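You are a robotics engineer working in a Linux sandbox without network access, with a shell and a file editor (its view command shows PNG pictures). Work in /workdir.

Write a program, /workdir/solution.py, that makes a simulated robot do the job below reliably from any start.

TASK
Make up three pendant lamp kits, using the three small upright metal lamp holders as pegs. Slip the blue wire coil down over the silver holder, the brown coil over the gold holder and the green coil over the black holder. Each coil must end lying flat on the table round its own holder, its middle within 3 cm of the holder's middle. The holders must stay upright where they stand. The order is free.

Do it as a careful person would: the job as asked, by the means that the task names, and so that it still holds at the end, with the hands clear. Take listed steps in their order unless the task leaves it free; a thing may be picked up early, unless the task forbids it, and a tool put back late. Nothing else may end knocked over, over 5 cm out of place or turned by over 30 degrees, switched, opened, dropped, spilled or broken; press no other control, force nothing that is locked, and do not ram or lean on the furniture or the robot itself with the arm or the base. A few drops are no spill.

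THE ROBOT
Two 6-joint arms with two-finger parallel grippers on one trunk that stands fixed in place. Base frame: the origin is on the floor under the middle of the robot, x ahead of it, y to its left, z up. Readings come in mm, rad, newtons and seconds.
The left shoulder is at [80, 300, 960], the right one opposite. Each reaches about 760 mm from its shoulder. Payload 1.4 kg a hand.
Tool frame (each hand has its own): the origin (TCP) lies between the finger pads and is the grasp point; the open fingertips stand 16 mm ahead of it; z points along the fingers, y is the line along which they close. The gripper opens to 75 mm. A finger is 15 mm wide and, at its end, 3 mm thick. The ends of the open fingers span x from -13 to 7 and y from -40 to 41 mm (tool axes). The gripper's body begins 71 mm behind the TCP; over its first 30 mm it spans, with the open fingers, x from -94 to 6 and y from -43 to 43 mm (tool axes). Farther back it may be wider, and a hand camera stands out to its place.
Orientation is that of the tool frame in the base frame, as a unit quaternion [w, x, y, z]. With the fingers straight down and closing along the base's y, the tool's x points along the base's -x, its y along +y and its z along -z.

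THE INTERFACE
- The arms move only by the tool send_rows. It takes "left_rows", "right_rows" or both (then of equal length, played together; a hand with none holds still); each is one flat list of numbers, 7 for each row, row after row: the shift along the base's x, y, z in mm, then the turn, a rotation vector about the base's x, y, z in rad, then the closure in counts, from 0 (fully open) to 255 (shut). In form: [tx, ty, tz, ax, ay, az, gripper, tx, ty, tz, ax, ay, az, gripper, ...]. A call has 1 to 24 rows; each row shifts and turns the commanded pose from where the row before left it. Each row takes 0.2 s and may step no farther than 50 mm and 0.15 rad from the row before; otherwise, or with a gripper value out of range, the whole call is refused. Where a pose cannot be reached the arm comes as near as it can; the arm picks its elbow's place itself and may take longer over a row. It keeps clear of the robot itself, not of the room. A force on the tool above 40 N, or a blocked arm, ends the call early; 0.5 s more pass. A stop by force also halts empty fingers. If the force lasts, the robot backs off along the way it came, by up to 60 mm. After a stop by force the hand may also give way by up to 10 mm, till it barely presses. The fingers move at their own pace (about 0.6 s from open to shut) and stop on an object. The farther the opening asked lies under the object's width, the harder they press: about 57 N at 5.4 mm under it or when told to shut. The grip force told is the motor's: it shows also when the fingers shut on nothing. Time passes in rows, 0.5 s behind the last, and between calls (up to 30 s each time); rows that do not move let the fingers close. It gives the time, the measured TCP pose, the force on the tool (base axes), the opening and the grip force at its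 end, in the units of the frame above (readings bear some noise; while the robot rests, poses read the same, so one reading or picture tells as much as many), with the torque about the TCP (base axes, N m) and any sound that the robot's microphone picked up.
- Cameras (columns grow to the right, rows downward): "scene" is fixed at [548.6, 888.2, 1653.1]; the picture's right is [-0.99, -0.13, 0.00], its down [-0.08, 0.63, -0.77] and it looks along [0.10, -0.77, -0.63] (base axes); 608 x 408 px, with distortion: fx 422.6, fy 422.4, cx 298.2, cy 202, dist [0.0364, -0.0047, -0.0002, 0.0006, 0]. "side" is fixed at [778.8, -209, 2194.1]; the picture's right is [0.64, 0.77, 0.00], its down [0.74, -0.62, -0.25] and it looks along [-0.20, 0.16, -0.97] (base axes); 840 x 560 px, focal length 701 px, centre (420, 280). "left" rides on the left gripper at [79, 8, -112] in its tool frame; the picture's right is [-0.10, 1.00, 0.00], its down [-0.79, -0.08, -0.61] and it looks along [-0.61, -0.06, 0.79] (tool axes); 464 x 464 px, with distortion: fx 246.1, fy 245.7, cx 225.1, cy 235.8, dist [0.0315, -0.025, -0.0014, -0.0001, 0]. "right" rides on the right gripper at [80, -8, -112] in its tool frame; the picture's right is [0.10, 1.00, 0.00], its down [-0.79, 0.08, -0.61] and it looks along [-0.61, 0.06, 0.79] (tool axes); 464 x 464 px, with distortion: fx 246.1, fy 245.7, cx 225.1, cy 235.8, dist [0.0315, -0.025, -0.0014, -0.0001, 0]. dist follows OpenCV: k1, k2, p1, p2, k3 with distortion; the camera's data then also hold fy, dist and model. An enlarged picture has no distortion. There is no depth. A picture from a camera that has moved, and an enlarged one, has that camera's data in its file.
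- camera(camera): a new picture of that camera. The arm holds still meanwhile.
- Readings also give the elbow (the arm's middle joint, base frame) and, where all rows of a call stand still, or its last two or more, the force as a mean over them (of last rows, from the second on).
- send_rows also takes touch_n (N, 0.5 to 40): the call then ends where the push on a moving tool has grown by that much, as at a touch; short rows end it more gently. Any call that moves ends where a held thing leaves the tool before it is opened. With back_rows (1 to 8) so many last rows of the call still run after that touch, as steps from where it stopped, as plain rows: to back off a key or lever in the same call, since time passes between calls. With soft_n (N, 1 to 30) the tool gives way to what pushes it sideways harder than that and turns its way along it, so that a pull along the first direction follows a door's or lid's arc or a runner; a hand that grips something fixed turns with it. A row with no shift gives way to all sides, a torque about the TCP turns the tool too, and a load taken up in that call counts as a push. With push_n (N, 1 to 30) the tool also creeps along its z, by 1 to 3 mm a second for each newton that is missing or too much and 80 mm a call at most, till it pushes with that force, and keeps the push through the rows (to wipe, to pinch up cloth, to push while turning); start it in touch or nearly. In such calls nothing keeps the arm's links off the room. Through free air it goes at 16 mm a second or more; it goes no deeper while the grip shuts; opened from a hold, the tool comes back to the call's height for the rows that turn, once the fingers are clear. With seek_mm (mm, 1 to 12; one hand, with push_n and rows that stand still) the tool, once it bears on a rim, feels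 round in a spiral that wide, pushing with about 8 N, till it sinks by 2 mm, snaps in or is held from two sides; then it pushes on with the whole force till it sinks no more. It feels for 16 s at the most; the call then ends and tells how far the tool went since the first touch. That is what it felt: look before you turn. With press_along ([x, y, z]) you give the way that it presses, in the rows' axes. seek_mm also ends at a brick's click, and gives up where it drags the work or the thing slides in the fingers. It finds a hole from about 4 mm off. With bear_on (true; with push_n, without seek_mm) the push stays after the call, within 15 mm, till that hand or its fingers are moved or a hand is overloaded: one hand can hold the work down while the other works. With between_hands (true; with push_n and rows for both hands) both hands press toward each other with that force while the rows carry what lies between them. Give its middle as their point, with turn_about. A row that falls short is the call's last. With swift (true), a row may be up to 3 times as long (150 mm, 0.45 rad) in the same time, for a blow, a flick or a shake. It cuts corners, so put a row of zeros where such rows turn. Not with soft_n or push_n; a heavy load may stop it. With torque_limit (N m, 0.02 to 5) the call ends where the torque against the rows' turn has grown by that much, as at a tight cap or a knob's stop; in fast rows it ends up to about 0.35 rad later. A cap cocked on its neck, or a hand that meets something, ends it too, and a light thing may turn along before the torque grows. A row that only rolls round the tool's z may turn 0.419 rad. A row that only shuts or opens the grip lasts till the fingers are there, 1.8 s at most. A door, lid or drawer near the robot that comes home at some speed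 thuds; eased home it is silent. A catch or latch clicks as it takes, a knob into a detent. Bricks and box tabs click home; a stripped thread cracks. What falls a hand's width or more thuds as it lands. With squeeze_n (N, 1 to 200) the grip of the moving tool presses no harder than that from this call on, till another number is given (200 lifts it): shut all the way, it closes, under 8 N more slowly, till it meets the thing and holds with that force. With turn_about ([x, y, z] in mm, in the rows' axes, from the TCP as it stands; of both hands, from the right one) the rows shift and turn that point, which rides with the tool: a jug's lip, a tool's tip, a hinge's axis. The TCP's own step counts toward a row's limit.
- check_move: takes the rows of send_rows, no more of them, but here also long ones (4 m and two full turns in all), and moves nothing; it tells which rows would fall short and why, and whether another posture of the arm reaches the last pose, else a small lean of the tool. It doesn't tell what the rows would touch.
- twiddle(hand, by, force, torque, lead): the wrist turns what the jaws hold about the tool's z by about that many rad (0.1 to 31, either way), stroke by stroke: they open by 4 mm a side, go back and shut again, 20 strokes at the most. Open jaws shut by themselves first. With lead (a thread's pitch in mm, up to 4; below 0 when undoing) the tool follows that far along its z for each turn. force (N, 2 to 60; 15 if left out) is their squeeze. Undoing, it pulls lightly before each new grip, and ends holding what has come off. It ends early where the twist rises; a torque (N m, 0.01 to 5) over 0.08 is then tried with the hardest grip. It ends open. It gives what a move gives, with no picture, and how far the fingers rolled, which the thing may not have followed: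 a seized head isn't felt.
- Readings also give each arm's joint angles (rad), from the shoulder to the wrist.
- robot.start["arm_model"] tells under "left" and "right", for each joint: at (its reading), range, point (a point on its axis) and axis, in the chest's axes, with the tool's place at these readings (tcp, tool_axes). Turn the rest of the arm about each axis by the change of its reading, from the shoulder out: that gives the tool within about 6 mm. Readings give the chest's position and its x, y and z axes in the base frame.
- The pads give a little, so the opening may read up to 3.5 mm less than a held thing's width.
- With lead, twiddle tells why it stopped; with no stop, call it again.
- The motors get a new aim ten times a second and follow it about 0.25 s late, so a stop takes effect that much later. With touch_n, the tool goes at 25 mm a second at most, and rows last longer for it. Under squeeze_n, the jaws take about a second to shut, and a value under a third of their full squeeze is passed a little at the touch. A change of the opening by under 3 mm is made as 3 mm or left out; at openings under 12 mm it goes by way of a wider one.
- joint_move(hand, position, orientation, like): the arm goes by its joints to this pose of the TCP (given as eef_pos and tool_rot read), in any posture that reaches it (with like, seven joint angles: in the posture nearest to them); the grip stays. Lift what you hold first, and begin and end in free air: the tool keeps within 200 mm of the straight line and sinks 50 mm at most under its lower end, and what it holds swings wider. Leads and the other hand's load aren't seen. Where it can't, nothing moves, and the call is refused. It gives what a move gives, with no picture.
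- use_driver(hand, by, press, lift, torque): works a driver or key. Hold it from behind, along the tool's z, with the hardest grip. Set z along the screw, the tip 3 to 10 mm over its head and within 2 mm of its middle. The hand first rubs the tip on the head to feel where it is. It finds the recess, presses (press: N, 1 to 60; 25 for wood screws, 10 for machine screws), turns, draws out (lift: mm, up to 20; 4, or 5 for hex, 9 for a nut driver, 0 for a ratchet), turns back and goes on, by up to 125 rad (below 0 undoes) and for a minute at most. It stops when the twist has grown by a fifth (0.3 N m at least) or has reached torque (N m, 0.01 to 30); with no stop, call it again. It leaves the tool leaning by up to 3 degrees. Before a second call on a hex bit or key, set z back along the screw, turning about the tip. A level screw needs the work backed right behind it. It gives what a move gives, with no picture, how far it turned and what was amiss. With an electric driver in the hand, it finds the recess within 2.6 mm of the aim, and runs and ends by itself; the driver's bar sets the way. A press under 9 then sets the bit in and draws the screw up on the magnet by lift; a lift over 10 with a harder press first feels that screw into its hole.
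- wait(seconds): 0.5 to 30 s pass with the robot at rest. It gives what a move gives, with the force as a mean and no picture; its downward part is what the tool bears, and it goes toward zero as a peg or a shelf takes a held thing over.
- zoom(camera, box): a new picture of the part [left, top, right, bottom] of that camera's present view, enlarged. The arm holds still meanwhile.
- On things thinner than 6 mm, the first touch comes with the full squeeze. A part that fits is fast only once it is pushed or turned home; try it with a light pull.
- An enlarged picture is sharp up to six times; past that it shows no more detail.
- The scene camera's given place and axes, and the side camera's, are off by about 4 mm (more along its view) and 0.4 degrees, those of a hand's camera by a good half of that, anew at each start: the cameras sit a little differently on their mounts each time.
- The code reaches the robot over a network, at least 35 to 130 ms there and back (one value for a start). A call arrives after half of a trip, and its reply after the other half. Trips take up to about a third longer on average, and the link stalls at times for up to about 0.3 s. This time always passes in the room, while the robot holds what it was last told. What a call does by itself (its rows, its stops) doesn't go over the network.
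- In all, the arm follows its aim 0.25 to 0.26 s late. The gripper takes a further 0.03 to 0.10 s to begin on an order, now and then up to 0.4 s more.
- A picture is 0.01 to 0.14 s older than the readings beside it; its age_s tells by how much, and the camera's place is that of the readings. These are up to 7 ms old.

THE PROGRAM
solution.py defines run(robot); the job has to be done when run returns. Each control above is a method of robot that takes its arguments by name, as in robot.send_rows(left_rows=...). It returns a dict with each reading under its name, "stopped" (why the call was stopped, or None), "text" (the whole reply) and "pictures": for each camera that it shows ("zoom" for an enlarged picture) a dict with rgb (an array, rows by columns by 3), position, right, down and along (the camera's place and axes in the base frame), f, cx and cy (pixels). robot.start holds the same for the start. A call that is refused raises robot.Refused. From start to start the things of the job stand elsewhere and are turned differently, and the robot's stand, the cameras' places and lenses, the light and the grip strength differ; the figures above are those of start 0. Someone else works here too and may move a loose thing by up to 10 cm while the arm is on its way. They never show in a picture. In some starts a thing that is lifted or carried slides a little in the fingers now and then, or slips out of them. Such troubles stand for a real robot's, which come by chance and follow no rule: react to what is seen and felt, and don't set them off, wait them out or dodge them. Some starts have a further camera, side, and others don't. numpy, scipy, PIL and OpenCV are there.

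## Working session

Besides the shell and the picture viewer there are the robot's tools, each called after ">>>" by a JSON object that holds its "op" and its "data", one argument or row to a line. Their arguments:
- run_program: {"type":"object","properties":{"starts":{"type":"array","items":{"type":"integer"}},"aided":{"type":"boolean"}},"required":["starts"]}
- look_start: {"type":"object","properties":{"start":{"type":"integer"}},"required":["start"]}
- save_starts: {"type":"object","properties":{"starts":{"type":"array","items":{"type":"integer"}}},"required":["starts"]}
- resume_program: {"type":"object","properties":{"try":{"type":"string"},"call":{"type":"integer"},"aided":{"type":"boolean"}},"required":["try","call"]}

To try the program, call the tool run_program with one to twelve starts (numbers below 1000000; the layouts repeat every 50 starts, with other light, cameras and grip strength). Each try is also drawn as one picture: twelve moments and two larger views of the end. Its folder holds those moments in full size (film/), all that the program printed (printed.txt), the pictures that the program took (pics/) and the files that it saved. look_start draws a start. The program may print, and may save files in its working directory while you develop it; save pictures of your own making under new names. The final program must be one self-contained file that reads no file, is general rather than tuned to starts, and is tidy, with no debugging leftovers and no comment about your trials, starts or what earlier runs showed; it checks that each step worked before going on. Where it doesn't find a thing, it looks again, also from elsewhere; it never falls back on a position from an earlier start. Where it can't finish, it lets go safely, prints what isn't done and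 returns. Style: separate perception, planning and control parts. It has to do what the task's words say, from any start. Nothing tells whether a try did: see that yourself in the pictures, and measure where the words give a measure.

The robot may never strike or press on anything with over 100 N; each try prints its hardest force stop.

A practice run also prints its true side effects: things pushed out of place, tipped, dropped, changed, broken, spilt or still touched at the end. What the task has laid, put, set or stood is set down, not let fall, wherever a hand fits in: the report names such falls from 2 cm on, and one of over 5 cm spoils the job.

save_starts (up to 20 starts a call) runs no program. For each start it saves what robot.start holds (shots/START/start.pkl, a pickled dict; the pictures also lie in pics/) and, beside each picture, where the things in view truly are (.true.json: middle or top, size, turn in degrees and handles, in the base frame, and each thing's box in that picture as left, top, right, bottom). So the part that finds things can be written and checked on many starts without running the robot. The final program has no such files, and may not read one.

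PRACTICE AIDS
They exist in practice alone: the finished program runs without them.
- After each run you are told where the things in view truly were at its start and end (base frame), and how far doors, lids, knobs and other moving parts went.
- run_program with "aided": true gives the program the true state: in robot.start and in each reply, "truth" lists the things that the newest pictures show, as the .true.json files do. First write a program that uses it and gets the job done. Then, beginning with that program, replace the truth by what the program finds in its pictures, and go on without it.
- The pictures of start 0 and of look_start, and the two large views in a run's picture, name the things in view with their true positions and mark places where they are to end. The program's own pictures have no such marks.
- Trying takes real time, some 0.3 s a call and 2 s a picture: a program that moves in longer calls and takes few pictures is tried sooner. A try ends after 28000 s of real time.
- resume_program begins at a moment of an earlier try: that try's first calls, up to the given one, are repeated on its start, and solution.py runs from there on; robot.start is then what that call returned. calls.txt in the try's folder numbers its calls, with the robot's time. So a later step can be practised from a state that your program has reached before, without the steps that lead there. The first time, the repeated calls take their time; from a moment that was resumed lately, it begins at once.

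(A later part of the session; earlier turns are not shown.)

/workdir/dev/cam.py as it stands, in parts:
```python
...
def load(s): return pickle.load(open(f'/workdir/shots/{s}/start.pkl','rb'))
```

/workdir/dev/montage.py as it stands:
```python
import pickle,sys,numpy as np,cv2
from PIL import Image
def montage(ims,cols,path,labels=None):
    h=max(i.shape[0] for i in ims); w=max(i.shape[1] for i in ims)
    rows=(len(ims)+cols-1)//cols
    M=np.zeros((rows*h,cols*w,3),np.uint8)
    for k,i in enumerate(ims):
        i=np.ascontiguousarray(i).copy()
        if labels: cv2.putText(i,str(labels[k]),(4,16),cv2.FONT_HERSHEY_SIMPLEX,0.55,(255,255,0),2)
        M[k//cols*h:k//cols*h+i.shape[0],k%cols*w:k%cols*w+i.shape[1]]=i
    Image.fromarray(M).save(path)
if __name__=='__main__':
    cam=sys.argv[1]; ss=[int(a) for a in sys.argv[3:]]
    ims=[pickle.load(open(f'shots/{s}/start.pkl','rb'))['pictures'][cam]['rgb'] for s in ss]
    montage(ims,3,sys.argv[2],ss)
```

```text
home left t 16.2 cmd [ 305.4  302.4 1000. ] err [ 1.7 -0.4 -0.2] rot [ 0.   -0.23  0.11] F [-5.2, -2.3, -3.3] gap 59.9 gf 0.1 q [-0.003, 0.068, 0.0, 1.674, 1.393, 1.576, 0.0] stop None []
hover right t 18.8 cmd [ 388.07 -443.17  979.  ] err [-2.17  3.07  0.  ] rot [0.4  0.28 0.57] F [-3.3, 1.4, -1.2] gap 59.9 gf 0.1 q [-0.304, 0.089, 0.0, 1.761, 0.922, 1.97, 0.784] stop None []
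mid right t 20.9 cmd [ 342.74 -386.01  984.  ] err [ 2.66 -2.89  0.  ] rot [-0.24  0.03 -0.59] F [3.8, -2.1, 1.8] gap 59.9 gf 0.0 q [-0.298, -0.133, 0.0, 1.95, 0.888, 1.578, 0.005] stop None []
hover right t 22.9 cmd [ 412.23 -363.73  979.  ] err [-1.83  0.73  1.  ] rot [ 0.3  -0.42 -0.51] F [-7.2, 1.1, -3.3] gap 59.9 gf 0.0 q [-0.119, 0.414, 0.0, 1.314, 1.365, 1.531, -0.691] stop None []
hover right t 25.3 cmd [ 381.94 -373.04  983.58] err [-0.04  0.44 -0.38] rot [-0.07  0.46 -0.38] F [0.9, 3.1, -0.1] gap 59.9 gf 0.1 q [-0.288, -0.41, 0.0, 2.375, 0.386, 1.192, -1.309] stop None []
mid right t 28.2 cmd [ 348.   -418.    993.58] err [-1.    2.8  -0.18] rot [ 0.38 -0.38  0.63] F [-4.0, 3.7, -3.9] gap 59.9 gf 0.1 q [-0.396, -0.096, 0.0, 1.88, 0.92, 1.517, -0.099] stop None []
hover right t 30.0 cmd [ 382.26 -174.06  979.  ] err [-2.46 -0.24 -2.6 ] rot [ 0.64  0.06 -0.07] F [-4.1, -3.5, -3.8] gap 59.9 gf 0.1 q [0.45, 0.026, 0.0, 1.836, 0.867, 1.883, 0.634] stop None []
mid right t 31.9 cmd [ 306.44 -180.48  984.  ] err [ 1.66 -0.22  0.1 ] rot [-0.02 -0.3  -0.42] F [1.3, 2.9, 0.0] gap 59.9 gf 0.1 q [0.443, -0.227, 0.0, 2.026, 0.904, 1.548, -0.056] stop None []
hover right t 34.5 cmd [ 335.34 -128.3   979.  ] err [-1.24 -2.8   0.5 ] rot [-0.2  -0.1  -0.72] F [-4.9, -3.1, -2.1] gap 59.9 gf 0.0 q [0.574, 0.178, 0.0, 1.613, 1.283, 1.365, -1.246] stop None []
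hover right t 36.4 cmd [324.79 -92.53 983.34] err [-0.29  0.73  0.46] rot [-0.09  0.6   0.12] F [3.1, 1.3, 2.6] gap 59.9 gf 0.1 q [0.805, -0.215, 0.0, 2.135, 0.559, 1.682, -0.686] stop None []
mid right t 38.6 cmd [ 298.   -111.    993.34] err [-0.8  -0.5  -0.24] rot [-0.07 -0.36  0.42] F [-3.9, -3.5, -3.2] gap 59.9 gf 0.0 q [0.691, -0.119, 0.0, 1.901, 0.923, 1.648, 0.155] stop None []
home right t 40.2 cmd [ 306.5 -298.  1000. ] err [ 0.9  2.3 -0.9] rot [ 0.23 -0.23 -0.  ] F [-4.3, 0.5, -3.4] gap 59.9 gf 0.0 q [0.01, 0.068, 0.0, 1.679, 1.386, 1.562, 0.002] stop None []

start 68: the program ran to its end; ended at 39 s after 36 calls; force stops 0; side effects: none; picture: runs/005_start68/film.png
truly, at the start (base frame, mm): wire coil middle [504.0, 265.0, 895.0], turned -95.0 degrees; store table top [680.0, -100.0, 880.0], turned -90.0 degrees; wire coil middle [476.0, 11.0, 895.0], turned 175.0 degrees; wire coil middle [477.0, -371.0, 895.0], turned -31.0 degrees; lamp holder middle [652.0, -379.0, 911.0], turned -180.0 degrees; lamp holder middle [689.0, 139.0, 911.0], turned -180.0 degrees
truly, at the end (base frame, mm): wire coil middle [504.0, 265.0, 895.0], turned -95.0 degrees; store table top [680.0, -100.0, 880.0], turned -90.0 degrees; wire coil middle [476.0, 11.0, 895.0], turned 175.0 degrees; wire coil middle [477.0, -371.0, 895.0], turned -31.0 degrees; lamp holder middle [652.0, -379.0, 911.0], turned -180.0 degrees; lamp holder middle [689.0, 139.0, 911.0], turned -180.0 degrees
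 None []
mid left t 14.3 cmd [404.   265.   993.59] err [-1.1   0.9   0.41] rot [-0.27 -0.42  0.33] F [-3.9, 1.0, -3.3] gap 60.2 gf 0.0 q [0.099, 0.035, 0.0, 1.752, 0.913, 1.58, 0.026] stop None []
hover left t 15.8 cmd [467.75  75.47 979.  ] err [-2.55 -2.17  3.2 ] rot [-0.4  -0.06 -0.48] F [-7.8, 6.1, -3.8] gap 60.2 gf 0.1 q [0.578, 0.469, 0.0, 1.272, 0.949, 1.913, 0.621] stop None []
mid left t 17.6 cmd [390.3   81.07 984.  ] err [ 3.    0.03 -1.9 ] rot [ 0.18 -0.31  0.77] F [6.2, -3.4, 1.4] gap 60.2 gf 0.1 q [0.583, 0.246, 0.0, 1.555, 0.902, 1.573, -0.012] stop None []
hover left t 19.8 cmd [411.4   18.22 979.  ] err [-0.5   1.38  4.  ] rot [ 0.01 -0.37  0.54] F [-8.3, 8.3, -4.8] gap 60.2 gf 0.1 q [0.674, 0.721, 0.0, 0.812, 1.459, 1.353, -0.984] stop None []
hover left t 21.6 cmd [399.53  -8.29 983.6 ] err [-0.23 -0.81  1.3 ] rot [-0.06  0.04 -0.37] F [1.8, -2.6, 1.2] gap 60.2 gf 0.1 q [0.965, 0.545, 0.0, 1.244, 0.984, 2.103, -0.503] stop None []
mid left t 23.6 cmd [376.   11.  993.6] err [-0.7  0.1 -2.2] rot [ 0.75  0.07 -0.11] F [-0.2, 1.4, -0.4] gap 60.2 gf 0.2 q [0.756, 0.379, 0.0, 1.34, 0.998, 1.639, 0.127] stop None []
home left t 25.5 cmd [ 305.9  300.3 1000. ] err [ 0.3 -1.9  0.8] rot [0.23 0.23 0.34] F [-2.2, -0.3, -1.4] gap 60.2 gf 0.0 q [0.01, 0.072, 0.0, 1.669, 1.403, 1.581, 0.009] stop None []
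hover right t 28.5 cmd [ 412.06 -373.86  979.  ] err [-1.46  3.16  1.6 ] rot [ 0.54 -0.36  0.53] F [-2.9, 0.6, -2.3] gap 60.2 gf 0.2 q [-0.136, 0.283, 0.0, 1.485, 1.29, 1.957, 1.367] stop None []
mid right t 31.1 cmd [ 358.86 -343.59  984.  ] err [ 0.24 -0.41 -1.  ] rot [ 0.12  0.54 -0.2 ] F [4.8, 0.5, 1.1] gap 60.2 gf 0.0 q [-0.143, -0.11, 0.0, 1.93, 0.897, 1.583, 0.026] stop None []
hover right t 33.6 cmd [ 423.95 -333.44  979.  ] err [-1.35  0.24  0.5 ] rot [-0.29 -0.14 -0.22] F [0.8, -1.6, 1.0] gap 60.2 gf 0.0 q [-0.152, 0.248, 0.0, 1.538, 1.161, 1.213, -1.068] stop None []
hover right t 35.4 cmd [ 440.95 -308.09  982.69] err [-2.45 -1.61  0.81] rot [ 0.51 -0.23 -0.02] F [-9.1, -3.2, -3.9] gap 60.2 gf 0.0 q [0.154, 0.41, 0.0, 1.353, 1.222, 1.888, -0.394] stop None []
mid right t 37.2 cmd [ 377.   -371.    992.69] err [ 0.2   0.1  -1.99] rot [-0.28  0.58  0.53] F [5.9, -1.5, 1.9] gap 60.2 gf 0.0 q [-0.222, -0.026, 0.0, 1.824, 0.916, 1.55, -0.059] stop None []
home right t 38.6 cmd [ 306.2 -302.6 1000. ] err [-2.8  0.5 -2.1] rot [ 0.23 -0.23 -0.11] F [-4.4, -0.6, -2.8] gap 60.2 gf 0.1 q [-0.005, 0.051, 0.0, 1.7, 1.381, 1.574, -0.003] stop None []
```

```bash
cd /workdir/dev && cat > data.py <<'E'
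import pickle,glob,numpy as np
def runs(pat): 
    for d in sorted(glob.glob('/workdir/runs/'+pat)):
        try: yield d,pickle.load(open(d+'/log.pkl','rb'))
        except FileNotFoundError: pass
E
python3 -c "
from data import *
from montage import montage
import cv2
T=[];Hh=[];l1=[];l2=[]
for d,L in runs('005*'):
    t=[r['pictures']['zoom']['rgb'] for k,r in L if k=='tile_scene']; T+=[cv2.resize(t[2],None,fx=.66,fy=.66,interpolation=cv2.INTER_AREA)]; l1.append(d[-2:])
    h=[list(r['pictures'].values())[0]['rgb'] for k,r in L if k=='hover' and r['pictures']]; 
    if d[-2:] in('50','57','68'): Hh+=[cv2.resize(x,None,fx=.5,fy=.5,interpolation=cv2.INTER_AREA) for x in h]
    print(d[-2:],list(L[0][1]['pictures']),end='; ')
montage(T,4,'v.png',l1); montage(Hh,9,'v2.png')
"
```

```text
50 ['scene', 'right', 'left', 'side']; 52 ['scene', 'right', 'left', 'side']; 53 ['scene', 'right', 'left', 'side']; 54 ['scene', 'right', 'left', 'side']; 55 ['scene', 'right', 'left', 'side']; 56 ['scene', 'right', 'left', 'side']; 57 ['scene', 'right', 'left', 'side']; 58 ['scene', 'right', 'left', 'side']; 59 ['scene', 'right', 'left', 'side']; 60 ['scene', 'right', 'left', 'side']; 63 ['scene', 'right', 'left', 'side']; 68 ['scene', 'right', 'left', 'side']; 
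```

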